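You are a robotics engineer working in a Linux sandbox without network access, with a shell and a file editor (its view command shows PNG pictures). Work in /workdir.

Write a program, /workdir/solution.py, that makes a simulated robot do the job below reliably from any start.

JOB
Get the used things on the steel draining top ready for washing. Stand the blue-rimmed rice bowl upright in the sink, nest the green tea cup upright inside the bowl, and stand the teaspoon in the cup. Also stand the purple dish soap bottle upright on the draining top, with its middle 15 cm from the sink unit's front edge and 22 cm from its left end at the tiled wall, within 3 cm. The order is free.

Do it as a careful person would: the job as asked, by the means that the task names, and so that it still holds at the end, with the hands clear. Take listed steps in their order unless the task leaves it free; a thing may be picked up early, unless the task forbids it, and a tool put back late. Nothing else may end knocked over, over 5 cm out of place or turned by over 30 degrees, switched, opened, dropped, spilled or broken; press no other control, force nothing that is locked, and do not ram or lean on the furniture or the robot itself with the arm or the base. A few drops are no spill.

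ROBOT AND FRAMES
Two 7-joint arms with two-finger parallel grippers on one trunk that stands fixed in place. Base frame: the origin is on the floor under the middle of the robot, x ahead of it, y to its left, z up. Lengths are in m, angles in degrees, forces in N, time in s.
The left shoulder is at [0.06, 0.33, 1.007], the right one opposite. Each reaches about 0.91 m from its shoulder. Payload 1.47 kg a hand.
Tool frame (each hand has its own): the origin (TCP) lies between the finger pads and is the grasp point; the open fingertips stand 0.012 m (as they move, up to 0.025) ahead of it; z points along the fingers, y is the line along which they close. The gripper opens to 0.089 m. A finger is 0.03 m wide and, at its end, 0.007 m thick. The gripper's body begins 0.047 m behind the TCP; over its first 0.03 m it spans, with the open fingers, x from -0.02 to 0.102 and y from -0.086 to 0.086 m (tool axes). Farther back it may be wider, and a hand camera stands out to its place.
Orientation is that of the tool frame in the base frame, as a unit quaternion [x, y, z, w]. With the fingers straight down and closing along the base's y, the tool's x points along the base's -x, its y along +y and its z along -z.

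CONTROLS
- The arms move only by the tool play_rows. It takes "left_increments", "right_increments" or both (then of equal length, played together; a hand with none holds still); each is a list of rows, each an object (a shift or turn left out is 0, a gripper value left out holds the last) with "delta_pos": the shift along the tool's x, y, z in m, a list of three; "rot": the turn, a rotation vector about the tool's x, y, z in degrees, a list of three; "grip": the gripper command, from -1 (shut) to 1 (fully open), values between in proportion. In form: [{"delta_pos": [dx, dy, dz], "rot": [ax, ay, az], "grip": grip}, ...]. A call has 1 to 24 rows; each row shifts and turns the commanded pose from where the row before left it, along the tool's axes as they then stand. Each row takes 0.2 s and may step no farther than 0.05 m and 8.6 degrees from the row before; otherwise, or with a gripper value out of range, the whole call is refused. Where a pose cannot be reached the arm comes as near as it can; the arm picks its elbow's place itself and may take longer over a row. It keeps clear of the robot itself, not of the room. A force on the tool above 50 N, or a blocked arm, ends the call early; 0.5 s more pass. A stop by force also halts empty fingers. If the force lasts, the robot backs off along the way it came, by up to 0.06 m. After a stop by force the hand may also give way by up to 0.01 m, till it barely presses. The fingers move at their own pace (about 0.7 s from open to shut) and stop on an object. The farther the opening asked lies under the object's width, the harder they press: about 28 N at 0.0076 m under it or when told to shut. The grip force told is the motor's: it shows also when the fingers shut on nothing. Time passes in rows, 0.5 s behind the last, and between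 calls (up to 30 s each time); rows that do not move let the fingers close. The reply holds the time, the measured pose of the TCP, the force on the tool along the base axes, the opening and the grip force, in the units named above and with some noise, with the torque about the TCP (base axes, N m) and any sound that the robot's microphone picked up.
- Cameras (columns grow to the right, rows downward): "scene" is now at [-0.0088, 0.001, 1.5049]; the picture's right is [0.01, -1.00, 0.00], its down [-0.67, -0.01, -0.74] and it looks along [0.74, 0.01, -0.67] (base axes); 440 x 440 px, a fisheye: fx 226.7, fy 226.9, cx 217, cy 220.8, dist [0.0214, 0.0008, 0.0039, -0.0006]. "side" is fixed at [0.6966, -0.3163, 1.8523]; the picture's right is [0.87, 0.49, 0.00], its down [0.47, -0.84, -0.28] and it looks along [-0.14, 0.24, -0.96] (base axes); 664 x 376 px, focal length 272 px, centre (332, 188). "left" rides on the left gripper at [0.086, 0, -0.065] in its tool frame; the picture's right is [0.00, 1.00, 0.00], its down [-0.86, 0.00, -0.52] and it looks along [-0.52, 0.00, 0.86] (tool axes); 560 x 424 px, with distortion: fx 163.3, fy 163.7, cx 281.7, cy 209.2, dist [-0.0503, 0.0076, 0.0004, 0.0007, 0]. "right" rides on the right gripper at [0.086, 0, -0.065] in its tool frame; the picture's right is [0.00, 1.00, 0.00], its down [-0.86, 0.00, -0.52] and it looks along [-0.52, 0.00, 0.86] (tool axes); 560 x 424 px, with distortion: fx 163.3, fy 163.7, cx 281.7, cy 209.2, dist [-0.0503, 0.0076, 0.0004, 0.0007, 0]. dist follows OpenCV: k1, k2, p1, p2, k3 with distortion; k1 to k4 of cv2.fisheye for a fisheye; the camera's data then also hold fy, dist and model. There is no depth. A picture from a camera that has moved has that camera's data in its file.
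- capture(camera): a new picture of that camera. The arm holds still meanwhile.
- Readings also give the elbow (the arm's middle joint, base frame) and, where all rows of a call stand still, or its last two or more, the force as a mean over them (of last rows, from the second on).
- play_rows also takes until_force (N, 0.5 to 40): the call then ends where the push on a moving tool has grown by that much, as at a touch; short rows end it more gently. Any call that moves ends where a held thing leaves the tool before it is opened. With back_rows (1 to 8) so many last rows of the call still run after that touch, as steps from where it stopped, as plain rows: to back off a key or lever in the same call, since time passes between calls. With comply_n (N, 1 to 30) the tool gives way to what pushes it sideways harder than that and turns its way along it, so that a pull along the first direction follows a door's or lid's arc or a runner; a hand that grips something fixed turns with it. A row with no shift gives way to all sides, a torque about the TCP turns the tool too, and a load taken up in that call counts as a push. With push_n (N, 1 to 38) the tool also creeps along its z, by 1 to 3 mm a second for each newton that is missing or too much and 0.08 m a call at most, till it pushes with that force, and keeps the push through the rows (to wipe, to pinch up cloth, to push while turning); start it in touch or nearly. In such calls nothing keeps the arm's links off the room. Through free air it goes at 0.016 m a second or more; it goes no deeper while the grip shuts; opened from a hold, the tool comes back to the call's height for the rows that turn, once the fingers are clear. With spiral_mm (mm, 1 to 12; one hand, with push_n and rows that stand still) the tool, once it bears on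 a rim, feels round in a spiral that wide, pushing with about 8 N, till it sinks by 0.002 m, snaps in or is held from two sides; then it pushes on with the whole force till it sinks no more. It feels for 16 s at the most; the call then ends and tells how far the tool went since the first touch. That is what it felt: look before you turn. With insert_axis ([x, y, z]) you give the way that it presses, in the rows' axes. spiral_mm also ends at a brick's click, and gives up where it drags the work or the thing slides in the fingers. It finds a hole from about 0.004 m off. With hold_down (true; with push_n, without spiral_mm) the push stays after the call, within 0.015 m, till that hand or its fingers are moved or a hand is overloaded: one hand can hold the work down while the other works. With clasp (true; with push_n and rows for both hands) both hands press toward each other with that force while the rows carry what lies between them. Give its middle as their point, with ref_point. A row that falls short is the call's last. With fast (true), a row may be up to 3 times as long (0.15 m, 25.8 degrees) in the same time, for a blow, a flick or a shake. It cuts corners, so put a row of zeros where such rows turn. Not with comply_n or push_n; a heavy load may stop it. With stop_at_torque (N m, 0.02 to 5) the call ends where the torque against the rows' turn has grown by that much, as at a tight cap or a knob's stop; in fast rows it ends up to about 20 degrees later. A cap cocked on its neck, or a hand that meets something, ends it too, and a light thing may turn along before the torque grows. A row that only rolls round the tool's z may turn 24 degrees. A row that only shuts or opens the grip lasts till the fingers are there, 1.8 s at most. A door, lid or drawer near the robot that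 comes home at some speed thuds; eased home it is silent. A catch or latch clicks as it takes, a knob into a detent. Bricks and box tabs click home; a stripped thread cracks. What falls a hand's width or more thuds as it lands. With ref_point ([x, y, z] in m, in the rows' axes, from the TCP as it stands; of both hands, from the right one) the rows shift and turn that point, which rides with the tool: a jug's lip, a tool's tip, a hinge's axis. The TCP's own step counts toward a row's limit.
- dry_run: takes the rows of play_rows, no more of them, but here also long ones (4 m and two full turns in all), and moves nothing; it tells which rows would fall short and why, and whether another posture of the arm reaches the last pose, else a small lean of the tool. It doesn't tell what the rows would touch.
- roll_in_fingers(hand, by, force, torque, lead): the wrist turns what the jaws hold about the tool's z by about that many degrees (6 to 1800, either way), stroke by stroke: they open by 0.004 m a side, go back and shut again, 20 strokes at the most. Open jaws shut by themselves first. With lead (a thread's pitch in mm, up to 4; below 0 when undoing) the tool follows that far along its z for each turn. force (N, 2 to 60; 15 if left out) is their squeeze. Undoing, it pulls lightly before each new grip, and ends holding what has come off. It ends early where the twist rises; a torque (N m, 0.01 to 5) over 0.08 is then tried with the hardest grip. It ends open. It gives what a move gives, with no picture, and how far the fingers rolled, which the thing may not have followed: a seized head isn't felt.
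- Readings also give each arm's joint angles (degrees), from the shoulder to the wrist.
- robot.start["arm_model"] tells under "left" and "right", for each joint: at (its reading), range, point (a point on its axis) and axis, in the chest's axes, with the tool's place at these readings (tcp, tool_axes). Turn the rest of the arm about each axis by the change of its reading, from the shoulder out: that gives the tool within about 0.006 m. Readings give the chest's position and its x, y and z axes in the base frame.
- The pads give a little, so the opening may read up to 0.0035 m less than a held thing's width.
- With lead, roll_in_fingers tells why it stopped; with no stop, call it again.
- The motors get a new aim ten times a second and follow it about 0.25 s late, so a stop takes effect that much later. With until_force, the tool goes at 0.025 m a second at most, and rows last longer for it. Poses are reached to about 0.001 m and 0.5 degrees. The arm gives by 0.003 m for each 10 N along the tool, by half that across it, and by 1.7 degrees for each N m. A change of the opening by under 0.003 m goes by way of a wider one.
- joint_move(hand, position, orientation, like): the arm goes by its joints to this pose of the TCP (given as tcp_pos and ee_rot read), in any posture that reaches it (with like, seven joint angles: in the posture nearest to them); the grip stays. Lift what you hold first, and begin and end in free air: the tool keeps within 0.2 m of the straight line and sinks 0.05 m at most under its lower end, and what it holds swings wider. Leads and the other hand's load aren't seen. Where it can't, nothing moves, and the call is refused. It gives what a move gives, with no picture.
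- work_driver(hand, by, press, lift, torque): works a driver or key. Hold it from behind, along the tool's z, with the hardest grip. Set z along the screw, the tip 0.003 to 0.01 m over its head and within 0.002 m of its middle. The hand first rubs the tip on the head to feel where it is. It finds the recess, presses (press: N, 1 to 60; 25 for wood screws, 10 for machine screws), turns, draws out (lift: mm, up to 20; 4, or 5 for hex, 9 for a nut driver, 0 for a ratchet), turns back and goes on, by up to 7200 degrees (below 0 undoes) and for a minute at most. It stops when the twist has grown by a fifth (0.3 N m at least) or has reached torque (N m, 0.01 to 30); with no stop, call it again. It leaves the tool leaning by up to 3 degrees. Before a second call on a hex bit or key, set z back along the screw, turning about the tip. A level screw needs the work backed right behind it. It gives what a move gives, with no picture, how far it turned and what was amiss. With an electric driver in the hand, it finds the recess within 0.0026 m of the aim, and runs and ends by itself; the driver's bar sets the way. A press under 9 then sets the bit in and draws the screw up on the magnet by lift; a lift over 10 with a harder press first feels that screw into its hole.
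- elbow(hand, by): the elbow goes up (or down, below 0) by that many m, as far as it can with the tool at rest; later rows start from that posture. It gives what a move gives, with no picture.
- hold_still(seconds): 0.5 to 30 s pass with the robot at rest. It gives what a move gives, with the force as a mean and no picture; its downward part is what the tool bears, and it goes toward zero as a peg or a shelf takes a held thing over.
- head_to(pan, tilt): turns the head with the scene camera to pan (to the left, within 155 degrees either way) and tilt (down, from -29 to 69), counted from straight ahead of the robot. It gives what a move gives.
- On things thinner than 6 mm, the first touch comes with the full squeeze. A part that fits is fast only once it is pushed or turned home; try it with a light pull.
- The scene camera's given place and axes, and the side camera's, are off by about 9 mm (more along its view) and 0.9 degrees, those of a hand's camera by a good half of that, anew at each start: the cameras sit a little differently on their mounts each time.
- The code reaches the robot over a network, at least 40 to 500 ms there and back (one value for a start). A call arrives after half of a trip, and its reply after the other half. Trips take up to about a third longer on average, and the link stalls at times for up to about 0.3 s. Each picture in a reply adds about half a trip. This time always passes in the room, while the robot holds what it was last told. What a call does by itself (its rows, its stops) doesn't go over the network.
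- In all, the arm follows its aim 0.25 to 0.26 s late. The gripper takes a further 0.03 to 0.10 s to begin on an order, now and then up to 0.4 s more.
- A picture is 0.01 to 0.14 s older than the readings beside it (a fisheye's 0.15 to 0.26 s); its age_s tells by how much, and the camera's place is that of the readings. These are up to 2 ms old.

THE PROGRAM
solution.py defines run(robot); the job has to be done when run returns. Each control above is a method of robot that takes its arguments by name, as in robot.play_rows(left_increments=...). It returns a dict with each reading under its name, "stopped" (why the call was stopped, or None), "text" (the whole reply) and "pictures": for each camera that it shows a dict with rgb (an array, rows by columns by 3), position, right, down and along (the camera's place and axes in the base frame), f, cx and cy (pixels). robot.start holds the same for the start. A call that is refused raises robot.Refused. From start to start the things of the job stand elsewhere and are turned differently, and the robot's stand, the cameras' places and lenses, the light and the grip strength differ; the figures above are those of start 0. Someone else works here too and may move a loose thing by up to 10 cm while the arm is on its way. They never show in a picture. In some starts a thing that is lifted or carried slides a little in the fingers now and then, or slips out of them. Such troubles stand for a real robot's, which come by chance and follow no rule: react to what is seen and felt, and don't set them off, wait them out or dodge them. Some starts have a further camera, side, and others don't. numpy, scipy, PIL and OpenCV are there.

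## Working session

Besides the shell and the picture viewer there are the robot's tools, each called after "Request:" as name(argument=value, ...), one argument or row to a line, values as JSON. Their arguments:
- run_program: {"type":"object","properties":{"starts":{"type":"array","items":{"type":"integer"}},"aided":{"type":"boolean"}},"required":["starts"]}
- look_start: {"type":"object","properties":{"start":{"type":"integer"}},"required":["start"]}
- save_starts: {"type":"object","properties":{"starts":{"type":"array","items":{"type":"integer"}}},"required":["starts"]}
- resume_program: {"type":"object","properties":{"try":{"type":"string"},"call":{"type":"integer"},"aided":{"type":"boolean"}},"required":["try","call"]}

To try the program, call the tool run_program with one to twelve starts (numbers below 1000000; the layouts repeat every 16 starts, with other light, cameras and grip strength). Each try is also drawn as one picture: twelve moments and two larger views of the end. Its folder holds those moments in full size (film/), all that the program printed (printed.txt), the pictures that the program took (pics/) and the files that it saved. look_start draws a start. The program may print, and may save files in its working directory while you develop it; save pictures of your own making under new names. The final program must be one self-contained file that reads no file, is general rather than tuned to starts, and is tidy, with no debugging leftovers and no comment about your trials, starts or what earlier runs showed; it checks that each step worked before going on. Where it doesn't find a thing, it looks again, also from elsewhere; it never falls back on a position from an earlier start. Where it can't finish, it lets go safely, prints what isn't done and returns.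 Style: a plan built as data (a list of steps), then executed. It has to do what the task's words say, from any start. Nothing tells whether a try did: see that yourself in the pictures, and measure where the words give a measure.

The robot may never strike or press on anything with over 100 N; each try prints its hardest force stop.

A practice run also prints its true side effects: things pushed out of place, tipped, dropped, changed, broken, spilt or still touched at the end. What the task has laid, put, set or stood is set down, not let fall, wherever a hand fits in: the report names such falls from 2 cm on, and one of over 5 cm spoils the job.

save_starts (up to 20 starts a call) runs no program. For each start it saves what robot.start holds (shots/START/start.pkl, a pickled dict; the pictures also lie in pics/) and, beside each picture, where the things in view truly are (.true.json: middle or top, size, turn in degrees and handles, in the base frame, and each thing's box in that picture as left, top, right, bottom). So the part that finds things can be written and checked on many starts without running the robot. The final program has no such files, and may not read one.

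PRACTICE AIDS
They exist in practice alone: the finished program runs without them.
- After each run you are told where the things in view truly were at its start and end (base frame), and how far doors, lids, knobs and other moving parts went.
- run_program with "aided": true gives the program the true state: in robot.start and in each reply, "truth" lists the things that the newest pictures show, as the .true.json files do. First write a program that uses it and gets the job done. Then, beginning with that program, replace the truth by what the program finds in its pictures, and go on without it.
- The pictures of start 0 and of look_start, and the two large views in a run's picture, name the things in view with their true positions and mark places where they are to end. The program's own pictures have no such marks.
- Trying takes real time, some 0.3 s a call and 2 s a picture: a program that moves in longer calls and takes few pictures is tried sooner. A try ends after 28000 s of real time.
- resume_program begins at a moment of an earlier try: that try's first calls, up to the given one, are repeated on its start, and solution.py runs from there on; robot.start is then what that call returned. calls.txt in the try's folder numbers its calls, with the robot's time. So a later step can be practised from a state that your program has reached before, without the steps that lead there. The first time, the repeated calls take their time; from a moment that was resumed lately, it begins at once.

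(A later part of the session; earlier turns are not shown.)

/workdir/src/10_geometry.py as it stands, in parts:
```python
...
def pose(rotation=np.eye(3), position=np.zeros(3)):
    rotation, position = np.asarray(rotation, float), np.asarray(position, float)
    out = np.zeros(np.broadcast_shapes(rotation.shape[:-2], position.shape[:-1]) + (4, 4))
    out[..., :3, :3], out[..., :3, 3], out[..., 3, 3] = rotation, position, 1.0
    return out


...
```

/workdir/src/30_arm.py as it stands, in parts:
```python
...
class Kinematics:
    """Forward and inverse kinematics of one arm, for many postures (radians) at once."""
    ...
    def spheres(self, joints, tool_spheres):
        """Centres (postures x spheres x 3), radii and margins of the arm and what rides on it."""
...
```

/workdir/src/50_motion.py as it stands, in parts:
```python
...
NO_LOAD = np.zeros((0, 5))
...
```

```bash
cd /workdir; cut -c1-130 runs/006_start0/printed.txt | head -24; cat > dev.py <<'E'
import sys,glob,pickle,json,time
import numpy as np
np.set_printoptions(precision=4,suppress=True,linewidth=200)
for f in sorted(glob.glob('/workdir/src/*.py')): exec(compile(open(f).read(),f,'exec'))
from tools import start,truth,save,project as proj0
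def load(run): return pickle.load(open(glob.glob(f'/workdir/runs/{run:03d}_*/log.pkl')[0],'rb'))
def captures(L):
    st=dict(L[0][2]); out=[]
    for i,(n,k,o) in enumerate(L[1:],1):
        if n=='capture': out.append(dict(i=i,cam=k['camera'],pic=o['pictures'][k['camera']],st=dict(st),truth=o.get('truth')))
        elif n!='dry_run': st.update(o)
    return out
def sheet(ims,cols,scale=1):
    ims=[cv2.resize(i,None,fx=scale,fy=scale,interpolation=cv2.INTER_CUBIC if scale>1 else cv2.INTER_AREA) for i in ims]
    h=max(i.shape[0] for i in ims); w=max(i.shape[1] for i in ims)
    ims=[np.pad(i,((0,h-i.shape[0]),(0,w-i.shape[1]),(0,0))) for i in ims]
    while len(ims)%cols: ims.append(ims[0]*0)
    return np.vstack([np.hstack(ims[i:i+cols]) for i in range(0,len(ims),cols)])
E
python3 - <<'E'
from dev import *
L=load(6); st=L[0][2]
K={h:Kinematics(st['arm_model'][h],pose(np.array(st['chest axes']).T,st['chest position']),h=='left') for h in ('left','right')}
t0=0
for n,k,o in L[1:]:
    if n=='joint_move':
        h=k['hand']; a,b=K[h].spheres(np.radians([k['like'],o[h+'_joint angles']]),NO_LOAD)[0]
        print(h[0],round(np.linalg.norm(a-b,axis=1).max()*1000,1),round(o['t']-t0,1),np.round(np.array(o[h+'_tcp_pos'])-k['position'],4)*1000,np.round(k['like']), end=' | ' if False else '\n')
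    t0=o.get('t',t0)
C=captures(L); print(len(C))
E
```

```text
(0.45, 0.25, 1.08) 180 0 the left arm did not take up its posture
cap ((0.5, 0.25, 1.03), 90, 10)
cap ((0.5, 0.25, 1.03), 0, 20)
cap ((0.5, 0.2, 1.03), 270, 10)
cap ((0.55, 0.25, 0.98), 180, -35)
cap ((0.5, 0.33, 1.0), 200, -50)
cap ((0.5, 0, 1.0), 180, -50)
cap ((0.5, 0, 0.95), 0, 20)
cap ((0.5, -0.05, 0.9), 90, 10)
cap ((0.5, -0.1, 0.95), 180, 0)
cap ((0.45, 0.1, 1.25), 180, -60)
cap ((0.45, 0.2, 1.2), 240, -60)
cap ((0.45, 0.1, 1.2), 130, -60)
('top', (0.4, 0.3)) True tip [0.3848 0.3066 0.8   ] tcp [0.3998 0.2997 0.8243] F [0.2, -0.2, -0.9] stopped in row 13 (left hand): 
('top', (0.55, 0.38)) True tip [0.5479 0.3965 0.8001] tcp [0.5495 0.3801 0.8244] F [0.6, -0.3, -0.3] stopped in row 13 (left hand)
('top', (0.345, 0.25)) True tip [0.3606 0.2575 0.8002] tcp [0.3456 0.2505 0.8245] F [0.2, 0.7, 0.5] stopped in row 13 (left hand):
('floor', (0.5, 0)) True tip [0.5154 0.0073 0.6403] tcp [0.5004 0.0003 0.6646] F [-0.4, 0.2, 0.7] stopped in row 14 (left hand): t
('floor', (0.55, 0.03)) True tip [0.5658 0.0228 0.64  ] tcp [0.5508 0.0296 0.6643] F [0.3, -0.5, 0.1] stopped in row 13 (left hand
('floor', (0.55, -0.02)) True tip [ 0.5347 -0.013   0.6399] tcp [ 0.5497 -0.0199  0.6642] F [-0.6, -0.1, 0.0] stopped in row 13 (l
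('floor', (0.6, 0.0)) True tip [0.586  0.0071 0.6401] tcp [0.601  0.0001 0.6644] F [-0.1, -0.5, 0.9] stopped in row 13 (left hand)
('floor', (0.5, -0.1)) True tip [ 0.5159 -0.1031  0.64  ] tcp [ 0.4995 -0.1016  0.6643] F [0.3, -0.3, 1.1] stopped in row 13 (left
leftwall True tip [0.5565 0.4943 0.8936] tcp [0.5495 0.4665 0.9001] F [0.1, -0.6, 0.5] stopped in row 13 (left hand): the force on
sinkleft True tip [0.5424 0.1433 0.7293] tcp [0.5494 0.1171 0.7406] F [-0.4, -0.5, 0.9] stopped in row 4 (left hand): the force on
front True tip [0.3471 0.2067 0.7823] tcp [0.3246 0.1997 0.7998] F [-1.1, -0.7, 0.3] stopped in row 14 (left hand): the force on t
r 2.0 3.0 [ 0.1 -0.1 -0.4] [  17.  -12.   10.   96.   -3.   96. -136.]
r 8.9 1.6 [-0.4  0.2  0.6] [ -23.  -33.   13.   90.    9.  122. -127.]
l 0.5 3.3 [-0.3 -0.3 -0.2] [-19. -40.  20. 114.  12. 111. -92.]
l 10.5 2.2 [-0.1 -0.2 -0.3] [-52. -46.  38. 119.  22. 118. -21.]
l 16.8 2.3 [-0.2  0.6 -0.4] [-85. -52.  55. 123.  32. 124.  49.]
l 35.3 2.5 [ 0.3 -0.   0.5] [-105.  -81.   46.  107.   63.  128.  135.]
l 35.8 0.9 [0.1 0.1 0.4] [-105.  -81.   46.  107.   63.  128.  135.]
l 35.8 0.8 [0.1 0.1 0.4] [-105.  -81.   46.  107.   63.  128.  135.]
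l 2.0 2.5 [-0.5  0.4  0. ] [-92. -66.  66. 107.  50.  99.  60.]
l 17.0 4.2 [-0.4  0.1 -0.2] [-75. -47.  59. 123.  39.  79.  24.]
l 11.2 1.7 [-0.2 -0.  -0.1] [-50. -36.  52. 132.  33.  55. -14.]
l 7.6 2.6 [ 0.   0.1 -0.2] [-50. -11.  57. 113.  20.  73. -89.]
l 2.5 2.5 [-0.5 -0.  -0.2] [  -1.  -13.   10.  144.  -12.   15. -159.]
l 3.3 3.4 [-0.  -0.7  0.2] [  -8.  -21.   14.  152.  -40.    7. -127.]
l 2.1 1.4 [0.1 0.  0. ] [  -8.  -29.    7.  155.  -65.   12. -101.]
l 1.6 1.6 [-0.9 -0.6 -0.7] [ 14.  -3.  30. 129. -68.  34. -83.]
l 1.0 2.5 [0.2 0.1 0.1] [ 16.   2.  27. 123. -45.  38. -14.]
l 1.8 2.3 [-0.3 -0.2  0.2] [ 18.   7.  23. 117. -23.  43.  56.]
l 0.5 2.8 [0.2 0.1 0.2] [ 32.  31.  15.  85. -16.  72. 141.]
l 4.4 2.8 [-0.1 -0.2  0.2] [ 22.  37.  34.  82. -26.  76.  57.]
l 2.0 2.5 [ 0.1  0.5 -0.2] [ 12.  44.  52.  80. -36.  80. -27.]
l 9.4 2.5 [-0.1  0.  -0.2] [   2.   50.   70.   77.  -46.   84. -111.]
l 9.4 2.9 [0.2 0.3 0. ] [  -2.  -42.   31.  129.  -13.   36. -141.]
l 1.0 2.3 [-0.5  0.1  0.5] [ -9. -17.  49. 108. -47.  93. -81.]
l 3.2 2.7 [ 0.2  0.7 -0.2] [-27. -20.  43. 111. -77.  15. -80.]
l 7.9 2.3 [0.  0.2 0.2] [ -46.  -23.   37.  114. -107.  -63.  -80.]
l 18.3 5.0 [-0.4  0.1 -0.6] [-102.  -58.   78.  129. -113.  -80.  -62.]
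l 18.1 1.0 [-0.   0.7 -0.3] [-112.  -69.   84.  130. -110.  -81.  -62.]
l 20.3 1.6 [ 0.1 -0.2  0.2] [-112.  -71.   78.  128.  -92.  -69.  -71.]
l 8.2 2.8 [-0.1  1.   0.4] [-107.  -64.   85.  123.  -32.   -9.  -84.]
l 12.2 2.0 [-0.1  0.  -0.1] [-102.  -60.   92.  118.   31.   47.  -97.]
l 11.8 1.5 [ 0. -0.  0.] [-116.  -57.   95.  117.   62.   72. -106.]
l 11.1 2.9 [-0.9 -0.1 -0.2] [-54. -36.  41. 140.  23.  52. -51.]
l 16.0 1.5 [-0.6 -0.4 -0.1] [-44. -44.  63. 158.  48.  57. -21.]
l 2.4 1.5 [0.5 0.3 0.7] [-49. -29.  55. 141.  53.  64. -14.]
l 15.6 1.7 [ 0.4  0.3 -0.7] [-90. -64.  80. 113.  78.  69.  -9.]
l 7.7 1.3 [-0.1 -0.2 -0.2] [-85. -87. 103. 102.  89.  76.  -6.]
l 3.8 2.2 [0.3 0.3 0.3] [-92. -76. 111.  97.  84.  69.  -5.]
l 2.4 1.1 [-0.6  0.2 -0.4] [-101.  -70.  120.   96.   70.   60.   -6.]
l 2.3 2.3 [ 0.1 -0.8  0.1] [-104.  -66.  120.   96.   66.   59.   -1.]
l 5.7 1.1 [ 0.1 -0.4 -0.1] [-107.  -65.  131.   89.   57.   54.    4.]
l 5.7 2.0 [-0.3  0.1 -0.2] [-113.  -64.  135.   81.   55.   53.    6.]
l 1.6 1.2 [-0.4 -0.5  0.7] [-123.  -62.  145.   81.   41.   50.   10.]
l 6.8 2.5 [0.5 0.6 0.2] [-108.  -61.  137.   83.   50.   57.  -10.]
l 1.9 1.0 [0.7 1.4 0.8] [-101.  -65.  133.   85.   55.   54.  -15.]
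l 2.5 3.7 [-0.  -1.6 -1.4] [-89. -36. 101.  79.  36.  50. -62.]
l 7.3 2.5 [ 1.  -1.4  0.1] [-107.  -50.  100.  122.    5.   46.  -94.]
l 1.0 2.7 [ 0.  -0.1  0.1] [-102.  -35.  100.   97.   -2.   54.  -71.]
l 2.7 2.2 [0.5 1.5 0.1] [-105.  -67.  126.   82.   22.   71.  -66.]
l 3.2 4.3 [-0.2  0.2 -0.2] [-63. -35. 103. 117.  89.  18. -94.]
l 3.5 2.1 [-0.3  0.5  0. ] [ -21.   -2.   80.  153.  156.  -36. -122.]
l 2.9 1.2 [ 0.1 -0.   0.1] [ -21.   -9.   68.  154.  157.  -17. -111.]
l 7.8 3.7 [-1.2 -0.3  1.6] [  -6.    6.   80.  135.  156.   -2. -104.]
l 2.3 2.2 [0.2 0.2 0. ] [ -19.  -14.   49.  113.   84.   61. -103.]
l 8.6 2.4 [-0.6  0.2  0.3] [ -32.  -35.   17.   90.   12.  123. -102.]
r 0.9 2.0 [-0.7  0.5  0.1] [ -10.   -0.   32.  112.    0.   69. -158.]
r 3.0 2.7 [-0.2  0.4  0.5] [-32.  -4.  49. 115.  14.  65. -79.]
r 9.8 2.7 [ 0.3  0.  -0.4] [-52. -22.  61. 113.  22.  72.   2.]
r 4.5 2.4 [ 0.  -0.6 -0.1] [-78. -41.  80. 110.  30.  80.  82.]
r 5.7 2.8 [ 0.1 -0.4 -0.1] [-43. -30.  56. 133.  28.  47.  -4.]
r 11.4 2.9 [-0.1  0.6  0.3] [-67. -12.  67. 135. -65.  16. -87.]
r 13.1 2.4 [ 0.1 -0.2 -0.7] [-130.  -20.  121.  118.  -82.    7.  -70.]
r 1.6 2.2 [ 0.4  0.4 -0.1] [-114.  -29.  108.  125.  -35.    1.  -18.]
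r 1.2 1.9 [-0.1 -0.3  0.7] [-101.  -36.  100.  132.    9.   -3.   37.]
r 1.6 4.0 [-0.3  0.1  0.5] [-85. -40.  94. 132.  72.  10.  59.]
r 6.3 2.1 [ 0.   0.6 -0. ] [-76. -40.  77. 132. 139.  22.  76.]
r 1.1 3.0 [0.  0.  0.4] [-43. -21.  78. 111. 139. -73.  98.]
r 133.8 5.3 [-0.1  0.2  0.2] [-75. -36.  88. 112.  83. -20.  10.]
r 4.2 4.1 [-0.2 -0.5 -0. ] [-114.  -41.  101.  113.   36.   25.  -59.]
r 6.1 1.6 [-0.2 -0.3 -0.5] [-116.  -57.  104.  110.   12.   50.  -99.]
23
```

```bash
cd /workdir && ls -la . src exp runs && wc -l src/* && cat src/10_geometry.py src/20_room.py
```

```text
.:
total 92
drwxr-xr-x  8 agent agent  4096 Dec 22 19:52 .
drwxr-xr-x 22 root  root   4096 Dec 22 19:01 ..
-rw-r--r--  1 agent agent   525 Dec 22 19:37 caps.txt
-rw-r--r--  1 agent agent  1111 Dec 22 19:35 carve.py
-rw-r--r--  1 agent agent  2212 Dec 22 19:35 carve2.py
-rw-r--r--  1 agent agent  1038 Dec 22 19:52 dev.py
drwxr-xr-x  2 agent agent  4096 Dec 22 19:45 exp
-rw-r--r--  1 agent agent  1096 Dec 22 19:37 hullview.py
-rw-r--r--  1 agent agent   876 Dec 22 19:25 kin.py
drwxr-xr-x  2 agent agent  4096 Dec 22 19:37 pics
drwxr-xr-x  6 agent agent  4096 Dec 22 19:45 runs
drwxr-xr-x 38 agent agent  4096 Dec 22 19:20 shots
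-rw-r--r--  1 agent agent 28910 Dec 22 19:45 solution.py
drwxr-xr-x  2 agent agent  4096 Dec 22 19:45 src
drwxr-xr-x  3 agent agent  4096 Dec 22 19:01 start0
-rw-r--r--  1 agent agent  1890 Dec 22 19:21 tools.py

exp:
total 36
drwxr-xr-x 2 agent agent 4096 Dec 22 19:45 .
drwxr-xr-x 8 agent agent 4096 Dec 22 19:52 ..
-rw-r--r-- 1 agent agent 2064 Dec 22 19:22 base.py
-rw-r--r-- 1 agent agent 1136 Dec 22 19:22 e1.py
-rw-r--r-- 1 agent agent 2064 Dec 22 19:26 e2.py
-rw-r--r-- 1 agent agent 2422 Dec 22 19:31 e3.py
-rw-r--r-- 1 agent agent 2187 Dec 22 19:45 e4.py
-rw-r--r-- 1 agent agent  677 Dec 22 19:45 rec.py
-rw-r--r-- 1 agent agent 1001 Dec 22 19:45 stub.py

runs:
total 24
drwxr-xr-x 6 agent agent 4096 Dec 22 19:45 .
drwxr-xr-x 8 agent agent 4096 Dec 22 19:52 ..
drwxr-xr-x 4 agent agent 4096 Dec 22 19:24 003_start0
drwxr-xr-x 4 agent agent 4096 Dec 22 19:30 004_start0
drwxr-xr-x 4 agent agent 4096 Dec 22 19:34 005_start0
drwxr-xr-x 4 agent agent 4096 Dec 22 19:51 006_start0

src:
total 36
drwxr-xr-x 2 agent agent  4096 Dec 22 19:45 .
drwxr-xr-x 8 agent agent  4096 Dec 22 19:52 ..
-rw-r--r-- 1 agent agent  3811 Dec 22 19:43 10_geometry.py
-rw-r--r-- 1 agent agent  2711 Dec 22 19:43 20_room.py
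-rw-r--r-- 1 agent agent  6452 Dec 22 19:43 30_arm.py
-rw-r--r-- 1 agent agent 12071 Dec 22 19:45 50_motion.py
  116 src/10_geometry.py
   54 src/20_room.py
  119 src/30_arm.py
  238 src/50_motion.py
  527 total
"""Stack the used bowl, cup and spoon in the sink and stand the soap on the draining top.

Lengths are in metres. Poses are 4 x 4 matrices in the base frame, often many of them stacked.
"""
import itertools
from collections import namedtuple

import cv2
import numpy as np
from scipy import ndimage
from scipy.optimize import least_squares
from scipy.spatial.transform import Rotation


class Trouble(Exception):
    """Something did not go as planned; the step may be tried again."""


# ---------------------------------------------------------------- geometry

AHEAD, LEFT, UP = np.eye(3)


def unit(v):
    return v / np.linalg.norm(v, axis=-1, keepdims=True)


def pose(rotation=np.eye(3), position=np.zeros(3)):
    rotation, position = np.asarray(rotation, float), np.asarray(position, float)
    out = np.zeros(np.broadcast_shapes(rotation.shape[:-2], position.shape[:-1]) + (4, 4))
    out[..., :3, :3], out[..., :3, 3], out[..., 3, 3] = rotation, position, 1.0
    return out


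def shift(vector):
    return pose(position=vector)


def turn(axis, degrees):
    """Pose that turns about an axis through the origin."""
    vector = np.radians(np.asarray(degrees, float))[..., None] * axis
    return pose(Rotation.from_rotvec(vector).as_matrix())


def nudge(values):
    """Pose from a shift and a rotation vector in radians."""
    return pose(Rotation.from_rotvec(values[3:6]).as_matrix(), values[:3])


def inverse(frame):
    return np.linalg.inv(frame)


def carry(frame, points):
    """Points of one frame in its parent's axes."""
    return np.asarray(points, float) @ frame[:3, :3].T + frame[:3, 3]


def difference(start, end):
    """Shift and rotation vector, in base axes, that lead from start to end."""
    rotation = end[..., :3, :3] @ np.swapaxes(start[..., :3, :3], -1, -2)
    return end[..., :3, 3] - start[..., :3, 3], Rotation.from_matrix(rotation).as_rotvec()


def apart(start, end):
    """Distance and angle in degrees between poses."""
    move, spin = difference(start, end)
    return np.linalg.norm(move, axis=-1), np.degrees(np.linalg.norm(spin, axis=-1))


def blend(start, end, share):
    move, spin = difference(start, end)
    return pose(Rotation.from_rotvec(spin * share).as_matrix() @ start[..., :3, :3],
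                start[..., :3, 3] + move * share)


def tilt_of(frame):
    return np.degrees(np.arccos(np.clip(frame[2, 2], -1, 1)))


def heading_of(vector):
    return np.degrees(np.arctan2(vector[1], vector[0]))


def tool_attitude(heading, lean, roll=0.0):
    """Fingers down with the camera toward heading, then leant toward the camera and rolled.

    With a lean above 0 the fingers point toward the heading and the camera is on top.
    """
    return turn(UP, heading) @ turn(AHEAD, roll) @ turn(LEFT, -np.asarray(lean)) @ turn(AHEAD, 180)


def combinations(*choices):
    """Every combination of the choices, as one array per choice."""
    return np.array(list(itertools.product(*choices)), float).T


def circle(radius, height, count=48):
    angle = np.linspace(0, 2 * np.pi, count, endpoint=False)
    return np.stack([radius * np.cos(angle), radius * np.sin(angle), np.full(count, height)], 1)


def box_distance(points, low, high):
    outside = np.maximum(np.asarray(low) - points, points - np.asarray(high))
    return np.linalg.norm(np.maximum(outside, 0), axis=-1) + np.minimum(outside.max(-1), 0)


def cylinder_distance(points, start, end, radius):
    start, end = np.asarray(start, float), np.asarray(end, float)
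    offset = points - (start + end) / 2
    along = offset @ unit(end - start)
    side = np.sqrt(np.maximum((offset ** 2).sum(-1) - along ** 2, 0)) - radius
    cap = np.abs(along) - np.linalg.norm(end - start) / 2
    return np.hypot(np.maximum(side, 0), np.maximum(cap, 0)) + np.minimum(np.maximum(side, cap), 0)


# ---------------------------------------------------------------- the sink unit and its fittings
# Unit frame: origin on the floor under the middle of the front edge, x to the back, y to the left.

TOP, SINK_FLOOR = 0.80, 0.64
HALF_WIDTH, DEPTH = 0.495, 0.55
SINK_MIDDLE = np.array([0.24, -0.143])
SINK_HALF, SINK_CORNER, SINK_TAPER = np.array([0.195, 0.29]), 0.10, 0.035
FITTING_BOXES = [
    ((0.485, -0.5, 0.7), (0.6, 0.5, 0.895)),        # back ledge
    ((0.41, -0.02, 0.99), (0.6, 0.30, 1.40)),       # water heater
    ((0.385, 0.01, 1.05), (0.42, 0.09, 1.135)),     # its dial
    ((0.43, 0.09, 0.87), (0.6, 0.5, 1.07)),         # gas hose and cocks
    ((0.45, -0.24, 0.93), (0.6, 0.09, 1.09)),       # tap and water valve
    ((0.125, -0.5, 1.08), (0.21, -0.44, 1.31)),     # sponge on its hook
    ((0.30, 0.26, 1.24), (0.6, 0.42, 1.55)),        # cloth on its rail
    ((0.05, 0.46, 1.24), (0.20, 0.5, 1.40)),        # hook
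]
FITTING_CYLINDERS = [
    ((0.48, 0.11, 0.975), (0.355, -0.03, 0.99), 0.025),     # outlet hose
    ((0.365, -0.015, 0.99), (0.325, -0.125, 0.985), 0.028),
    ((0.328, -0.115, 1.0), (0.328, -0.115, 0.885), 0.034),  # its head and lever
    ((0.47, -0.175, 0.925), (0.385, -0.275, 0.915), 0.028),  # spout
    ((0.39, 0.42, 0.8), (0.39, 0.42, 0.825), 0.07),         # drain lid
]
ROBOT_BOXES = [((-0.25, -0.46, 0.0), (0.17, 0.46, 0.745))]
ROBOT_CYLINDERS = [((-0.07, 0, 0.7), (-0.07, 0, 1.45), 0.05), ((-0.05, 0, 1.38), (-0.05, 0, 1.65), 0.11)]


def inside_sink(points):
    """How far points of the unit frame lie inside the sink's side walls; below 0 outside."""
    narrowing = SINK_TAPER * np.clip((TOP - points[..., 2]) / (TOP - SINK_FLOOR), 0, 1)
    corner = np.abs(points[..., :2] - SINK_MIDDLE) - SINK_HALF + SINK_CORNER
    outside = np.linalg.norm(np.maximum(corner, 0), axis=-1) + np.minimum(corner.max(-1), 0)
    return SINK_CORNER - outside - narrowing


def surface_distance(points):
    """Distance of unit-frame points from the top and the sink's floor and sides."""
    height = points[..., 2] - TOP
    free = np.maximum(inside_sink(points), -points[..., 0])
    beside = np.where(free > 0, np.hypot(free, np.maximum(height, 0)), np.maximum(height, free))
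    return np.minimum(beside, points[..., 2] - SINK_FLOOR)


def fitting_distance(points):
    """Distance of unit-frame points from the walls and all that is fixed to them."""
    nearest = np.minimum(HALF_WIDTH - np.abs(points[..., 1]), DEPTH - points[..., 0])
    for box in FITTING_BOXES:
        nearest = np.minimum(nearest, box_distance(points, *box))
    for cylinder in FITTING_CYLINDERS:
        nearest = np.minimum(nearest, cylinder_distance(points, *cylinder))
    return nearest
```

```bash
cd /workdir && cat src/30_arm.py src/50_motion.py
```

```text
# ---------------------------------------------------------------- model of an arm

OPEN = 0.089
# Spheres round the right arm with all joints at 0: link, centre from the shoulder, radius.
LINK_SPHERES = [
    (2, (0, 0, .10), .055), (2, (0, 0, .17), .05), (2, (.03, 0, .24), .05),
    (2, (.0525, .02, .293), .055), (2, (.0525, -.03, .293), .055),
    (3, (.0525, -.08, .293), .055), (3, (.015, -.08, .338), .055), (3, (-.025, -.075, .385), .055),
    (3, (-.025, -.035, .39), .052), (3, (-.025, 0, .395), .052), (3, (-.025, 0, .445), .05),
    (3, (-.025, 0, .49), .05), (4, (-.025, -.04, .54), .042), (4, (-.025, -.06, .585), .042),
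    (4, (-.025, -.058, .6355), .05), (5, (-.025, -.02, .6355), .046), (5, (-.025, .018, .6355), .047),
    (5, (-.065, .01, .64), .046), (5, (-.101, 0, .643), .05), (5, (-.101, 0, .685), .044),
    (5, (-.101, 0, .72), .05),
]
UPPER_ARM, WRIST_ON = slice(0, 5), slice(14, None)
LINK_MARGIN, WRIST_MARGIN, HAND_MARGIN, FINGER_MARGIN, SELF_MARGIN = 0.018, 0.012, 0.007, 0.001, 0.03
JOINT_MARGIN = np.radians(7)
ELBOW_BEND = np.radians([30, 172])
SEED_RANGE = np.radians([[-90, -50, -90, 50, -150, -40, -170], [120, 60, 90, 150, 150, 140, 170]])


def finger_pivot(opening):
    """Where a finger hinges (tool y and z) at this opening; its tip lies 0.061 farther along z."""
    side = opening / 2 + 0.026
    return side, -0.091 + np.sqrt(0.055 ** 2 - (side - 0.035) ** 2)


def fingertip_reach(opening):
    return finger_pivot(opening)[1] + 0.061


def hand_spheres(opening):
    """Rows of x, y, z, radius and margin round the gripper, in the tool frame."""
    side, depth = finger_pivot(opening)
    knuckle = np.arctan2(depth + 0.091, side - 0.035) - np.radians(22)
    pad = opening / 2
    body = [(0, .016, -.122, .043), (0, .025, -.09, .034), (0, .03, -.067, .024),
            (0, .035 + .048 * np.cos(knuckle), -.091 + .048 * np.sin(knuckle), .012)]
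    finger = [(0, side, depth, .011), (0, pad + .016, depth + .016, .013)]
    for x in (-1, 1):
        finger += [(x * .008, pad + .008, depth + .028, .009), (x * .0095, pad + .005, depth + .043, .007),
                   (x * .0115, pad + .0035, depth + .0575, .0042)]
    half = [row + (HAND_MARGIN,) for row in body] + [row + (FINGER_MARGIN,) for row in finger]
    camera = [(0, 0, -.067, .024), (.055, 0, -.10, .024), (.086, 0, -.07, .027)]
    return np.vstack([half, np.multiply(half, [1, -1, 1, 1, 1]), [row + (HAND_MARGIN,) for row in camera]])


class Kinematics:
    """Forward and inverse kinematics of one arm, for many postures (radians) at once."""

    def __init__(self, model, chest, mirrored):
        self.points = carry(chest, model["point"])
        self.axes = unit(np.array(model["axis"])) @ chest[:3, :3].T
        self.tool = chest @ pose(np.transpose(model["tool_axes"]), model["tcp"])
        self.limits = np.radians(model["range"])
        self.limits[3] = ELBOW_BEND
        straight = self.links(-np.radians([model["at"]]))[0]
        self.points = np.array([carry(link, point) for link, point in zip(straight, self.points)])
        self.axes = np.einsum("jab,jb->ja", straight[:, :3, :3], self.axes)
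        self.tool = straight[6] @ self.tool
        self.sphere_links = [link for link, _, _ in LINK_SPHERES]
        centres = np.array([centre for _, centre, _ in LINK_SPHERES]) * [1, -1 if mirrored else 1, 1]
        self.sphere_centres = self.points[1] + centres @ chest[:3, :3].T
        self.sphere_sizes = np.array([(radius, LINK_MARGIN if link < 4 else WRIST_MARGIN)
                                      for link, _, radius in LINK_SPHERES])

    def links(self, joints):
        frames, frame = [], np.eye(4)
        for axis, point, angle in zip(self.axes, self.points, joints.T):
            cross = np.cross(np.eye(3), axis)
            rotation = (np.eye(3) + np.sin(angle)[:, None, None] * cross
                        + (1 - np.cos(angle))[:, None, None] * (cross @ cross))
            frame = frame @ pose(rotation, point - rotation @ point)
            frames.append(frame)
        return np.stack(frames, 1)

    def forward(self, joints):
        return self.links(joints)[:, 6] @ self.tool

    def approach(self, joints, targets, damping=1e-5, longest=0.6):
        """One least-motion step toward the targets, the way the arm itself follows a row."""
        links = self.links(joints)
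        tools = links[:, 6] @ self.tool
        axes = np.einsum("njab,jb->nja", links[..., :3, :3], self.axes)
        points = np.einsum("njab,jb->nja", links[..., :3, :3], self.points) + links[..., :3, 3]
        rates = np.concatenate([np.cross(axes, tools[:, None, :3, 3] - points), axes], -1)
        wanted = np.concatenate(difference(tools, targets), -1)[..., None]
        step = (rates @ np.linalg.solve(np.swapaxes(rates, 1, 2) @ rates + damping * np.eye(6), wanted))[..., 0]
        return joints + step * np.minimum(1, longest / (np.abs(step).max(1, keepdims=True) + 1e-9))

    def reaches(self, joints, targets):
        distance, angle = apart(self.forward(joints), targets)
        return (distance < 0.002) & (angle < 1)

    def postures(self, targets, tries, random):
        """Several postures for each target: the targets' indices and the joints."""
        index = np.repeat(np.arange(len(targets)), tries)
        joints = random.uniform(*SEED_RANGE, (len(index), 7))
        for damping in [1e-2] * 7 + [1e-4] * 7:
            joints = (self.approach(joints, targets[index], damping) + np.pi) % (2 * np.pi) - np.pi
        good = self.reaches(joints, targets[index]) & (self.joint_slack(joints) > 0)
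        return index[good], joints[good]

    def joint_slack(self, joints):
        """Room to the joints' ends, scaled to compare with clearances."""
        room = np.minimum(joints - self.limits[:, 0], self.limits[:, 1] - joints).min(-1)
        return 0.15 * (room - JOINT_MARGIN)

    def spheres(self, joints, tool_spheres):
        """Centres (postures x spheres x 3), radii and margins of the arm and what rides on it."""
        links = self.links(joints)
        own = links[:, self.sphere_links]
        arm = np.einsum("nsab,sb->nsa", own[..., :3, :3], self.sphere_centres) + own[..., :3, 3]
        tools = links[:, 6] @ self.tool
        hand = tool_spheres[:, :3] @ np.swapaxes(tools[:, :3, :3], 1, 2) + tools[:, None, :3, 3]
        sizes = np.vstack([self.sphere_sizes, tool_spheres[:, 3:]])
        return np.concatenate([arm, hand], 1), sizes[:, 0], sizes[:, 1]


# ---------------------------------------------------------------- moving an arm

MOST_ROWS = 24
BRISK, CAREFUL, SLOW = 0.045, 0.028, 0.012      # longest step of a row
DEGREES_PER_METRE = 180                         # how a turn counts against a step
NO_LOAD = np.zeros((0, 5))
SURFACE = "surface"


class Arm:
    """One arm: its readings, how clear a posture is, and its moves."""

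    def __init__(self, job, name):
        self.job, self.name, self.robot = job, name, job.robot
        start = job.readings
        chest = pose(np.transpose(start["chest axes"]), start["chest position"])
        self.model = Kinematics(start["arm_model"][name], chest, mirrored=name == "left")
        self.aim = self.tool
        self.width = OPEN           # how far apart the fingers are meant to be
        self.load = NO_LOAD         # spheres round what the hand holds

    def reading(self, what):
        return self.job.readings[f"{self.name}_{what}"]

    @property
    def joints(self):
        return np.radians(self.reading("joint angles"))

    @property
    def tool(self):
        return pose(Rotation.from_quat(self.reading("ee_rot")).as_matrix(), self.reading("tcp_pos"))

    def tool_spheres(self, width=None, load=None):
        return np.vstack([hand_spheres(self.width if width is None else width),
                          self.load if load is None else load])

    def slack(self, joints, width=None, load=None, touching=()):
        """Clearance beyond its margin of every sphere in every posture; the last column is the joints'.

        Fingers and load are not checked against the things (or SURFACE) named in touching.
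        """
        centres, radii, margins = self.model.spheres(joints, self.tool_spheres(width, load))
        local = carry(inverse(self.job.unit), centres)
        distances = {SURFACE: surface_distance(local), **self.job.thing_distances(centres)}
        nearest = fitting_distance(local)
        for name, distance in distances.items():
            if name in touching:
                distance[:, margins <= FINGER_MARGIN] = np.inf
            nearest = np.minimum(nearest, distance)
        slack = np.minimum(nearest - margins, self.robot_distance(centres, radii) - SELF_MARGIN) - radii
        return np.column_stack([slack, self.model.joint_slack(joints)])

    def robot_distance(self, centres, radii):
        """Distance of this arm's spheres from the trunk, the other arm and its own upper arm."""
        other = self.job.other_arm(self)
        there, sizes, _ = other.model.spheres(other.joints[None], other.tool_spheres())
        squares = (centres ** 2).sum(-1)[..., None] - 2 * centres @ there[0].T + (there[0] ** 2).sum(-1)
        nearest = (np.sqrt(np.maximum(squares, 0)) - sizes).min(-1)
        for box in ROBOT_BOXES:
            nearest = np.minimum(nearest, box_distance(centres, *box))
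        for cylinder in ROBOT_CYLINDERS:
            nearest = np.minimum(nearest, cylinder_distance(centres, *cylinder))
        for arm in (self, other):
            shoulder = arm.model.points[1]
            column = cylinder_distance(centres[:, WRIST_ON], shoulder - 0.3 * UP, shoulder + 0.06 * UP, 0.09)
            nearest[:, WRIST_ON] = np.minimum(nearest[:, WRIST_ON], column)
        upper = np.linalg.norm(centres[:, WRIST_ON, None] - centres[:, None, UPPER_ARM], axis=-1)
        nearest[:, WRIST_ON] = np.minimum(nearest[:, WRIST_ON], (upper - radii[UPPER_ARM]).min(-1))
        return nearest

    def play(self, rows, **options):
        """Play rows; tells why they stopped, or None."""
        for first in range(0, len(rows), MOST_ROWS):
            increments = {f"{self.name}_increments": rows[first:first + MOST_ROWS]}
            stopped = self.job.note(self.robot.play_rows(**increments, **options))
            if stopped:
                return stopped
        return None

    def trace(self, poses, **options):
        """Go through the poses, one a row; tells why that stopped, or None."""
        rows = []
        for target in poses:
            step = inverse(self.aim) @ target
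            spin = Rotation.from_matrix(step[:3, :3]).as_rotvec(degrees=True)
            rows.append({"delta_pos": step[:3, 3].tolist(), "rot": spin.tolist()})
            self.aim = target
        stopped = self.play(rows, **options)
        distance, angle = apart(self.aim, self.tool)
        if stopped or distance > 0.008 or angle > 3:
            self.aim = self.tool
            return stopped or "it fell short"
        return None

    def follow(self, *targets, pace=BRISK):
        """Go straight to each target in turn, easing in and out."""
        poses, start = [], self.aim
        for target in targets:
            distance, angle = apart(start, target)
            count = max(1, int(np.ceil(np.pi / 2 * max(distance, angle / DEGREES_PER_METRE) / pace)))
            poses += [blend(start, target, (1 - np.cos(np.pi * (k + 1) / count)) / 2) for k in range(count)]
            start = target
        stopped = self.trace(poses)
        if stopped:
            raise Trouble(f"the {self.name} arm did not arrive: {stopped}")

    def feel(self, target, force=3.0, step=0.004):
        """Go slowly toward the target till something is touched; tells whether it was."""
        count = max(1, int(np.ceil(apart(self.aim, target)[0] / step)))
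        poses = [blend(self.aim, target, (k + 1) / count) for k in range(count)]
        return self.trace(poses, until_force=force) is not None

    def set_width(self, width, steps=1):
        """Open or shut the fingers to this width; tells the width that they then have."""
        widths = np.linspace(self.width, width, steps + 1)[1:]
        self.width = width
        if self.play([{"grip": float(np.clip(2 * w / OPEN - 1, -1, 1))} for w in widths]):
            self.aim = self.tool
        return self.reading("opening")

    def travel(self, goal):
        """Go by the joints to a posture, round whatever is in the way."""
        for _ in range(3):
            if np.abs(goal - self.joints).max() < np.radians(1):
                break
            for joints in self.joint_path(goal):
                if not self.joint_move(joints):
                    break
            else:
                return
        else:
            raise Trouble(f"the {self.name} arm did not take up its posture")

    def joint_move(self, joints):
        """One stretch of a joint path; tells whether the arm ended in that posture."""
        target = self.model.forward(joints[None])[0]
        stopped = self.job.note(self.robot.joint_move(
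            hand=self.name, position=target[:3, 3].tolist(), like=np.degrees(joints).tolist(),
            orientation=Rotation.from_matrix(target[:3, :3]).as_quat().tolist()))
        self.aim = self.tool
        if stopped:
            raise Trouble(f"the {self.name} arm did not arrive: {stopped}")
        wanted, reached = self.model.spheres(np.array([joints, self.joints]), NO_LOAD)[0]
        return np.linalg.norm(wanted - reached, axis=-1).max() < 0.02

    def joint_path(self, goal):
        """Postures that lead to the goal by clear stretches, each straight in the joints."""
        start, random = self.joints, self.job.random
        ends = self.slack(np.array([start, goal])) - 0.002

        def clear(origins, targets, room):
            """Which stretches keep room, or near the path's ends as much as those have."""
            origins, targets = np.broadcast_arrays(np.atleast_2d(origins), np.atleast_2d(targets))
            alive = np.arange(len(origins))
            for shares in ([.5], [.25, .75], np.arange(1, 8, 2) / 8, np.arange(1, 32, 2) / 32):
                if len(alive):
                    share = np.reshape(shares, (-1, 1, 1))
                    joints = (origins[alive] * (1 - share) + targets[alive] * share).reshape(-1, 7)
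                    away = [0.05 * np.linalg.norm(joints - end, axis=1)[:, None] for end in (start, goal)]
                    needed = np.minimum(room, np.minimum(ends[0] + away[0], ends[1] + away[1]))
                    needed[:, -1] = -np.inf
                    alive = alive[(self.slack(joints) >= needed).reshape(len(shares), len(alive), -1).all((0, 2))]
            return alive

        for room, spread in ((0.02, 0.35), (0.01, 0.5), (0.0, 0.7)):
            if len(clear(start, goal, room)):
                return self.shortened([start, goal])
            share = random.uniform(0, 1, (600, 1))
            vias = start * (1 - share) + goal * share + spread * random.uniform(0.2, 1, (600, 1)) * random.normal(size=(600, 7))
            slack = self.slack(vias)
            vias = vias[(slack[:, :-1].min(1) > room) & (slack[:, -1] > 0)]
            early, late = clear(start, vias, room), clear(vias, goal, room)
            first, second = np.meshgrid(early, late)
            paths = np.stack(np.broadcast_arrays(start, vias[first.ravel()], vias[second.ravel()], goal), 1)
            lengths = np.linalg.norm(np.diff(paths, axis=1), axis=-1)
            paths = paths[np.argsort(lengths.sum(1) + 0.5 * (lengths[:, 1] > 0))[:150]]
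            for path in paths[clear(paths[:, 1], paths[:, 2], room)]:
                return self.shortened(path)
        raise Trouble(f"no clear way for the {self.name} arm")

    @staticmethod
    def shortened(path):
        """The path cut into stretches short enough for the tool to stay near its straight line."""
        return [start + (end - start) * (k + 1) / count
                for start, end in zip(path, path[1:])
                for count in [int(np.ceil(np.abs(end - start).max() / np.radians(100)))]
                for k in range(count)]


class Rehearsal:
    """Many candidate ways of doing a move, followed in thought and thinned out leg by leg."""

    def __init__(self, arm, costs, first=None, tries=8, **state):
        """Candidates begin at their first pose in any posture or, with none, where the arm is."""
        self.arm = arm
        if first is None:
            self.index = np.arange(len(costs))
            self.start = np.tile(arm.joints, (len(costs), 1))
        else:
            self.index, self.start = arm.model.postures(first, tries, arm.job.random)
        self.joints = self.start
        self.cost = costs[self.index] + 0.04 * np.linalg.norm(self.start - arm.joints, axis=1)
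        if first is not None and len(self.index):
            self.judge(arm.slack(self.joints, **state).min(1))

    def judge(self, slack, most=160):
        """Charge for little clearance and keep the best candidates that have some."""
        self.cost = self.cost + np.exp(-np.maximum(slack, 0) / 0.008)
        keep = np.flatnonzero(slack > 0)
        keep = keep[np.argsort(self.cost[keep])][:most] if most else keep
        self.index, self.start, self.joints, self.cost = (
            part[keep] for part in (self.index, self.start, self.joints, self.cost))

    def leg(self, targets, **state):
        """Follow each candidate in a straight line to its target."""
        if not len(self.index):
            return self
        model = self.arm.model
        targets = targets[self.index] if targets.ndim == 3 else np.tile(targets, (len(self.index), 1, 1))
        origins = model.forward(self.joints)
        distance, angle = apart(origins, targets)
        count = int(np.ceil(max(distance.max() / 0.025, angle.max() / 7, 1)))
        slack = np.full(len(targets), np.inf)
        for k in range(count):
            before, between = self.joints, blend(origins, targets, (k + 1) / count)
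            self.joints = model.approach(model.approach(before, between), between)
            smooth = model.reaches(self.joints, between) & (np.abs(self.joints - before).max(1) < 0.4)
            slack = np.minimum(slack, np.where(smooth, self.arm.slack(self.joints, **state).min(1), -1))
        self.judge(slack)
        return self

    def best(self, what):
        """The best candidate's index and the posture that it begins in."""
        if not len(self.index):
            raise Trouble(f"no clear way to {what}")
        return self.index[0], self.start[0]
```

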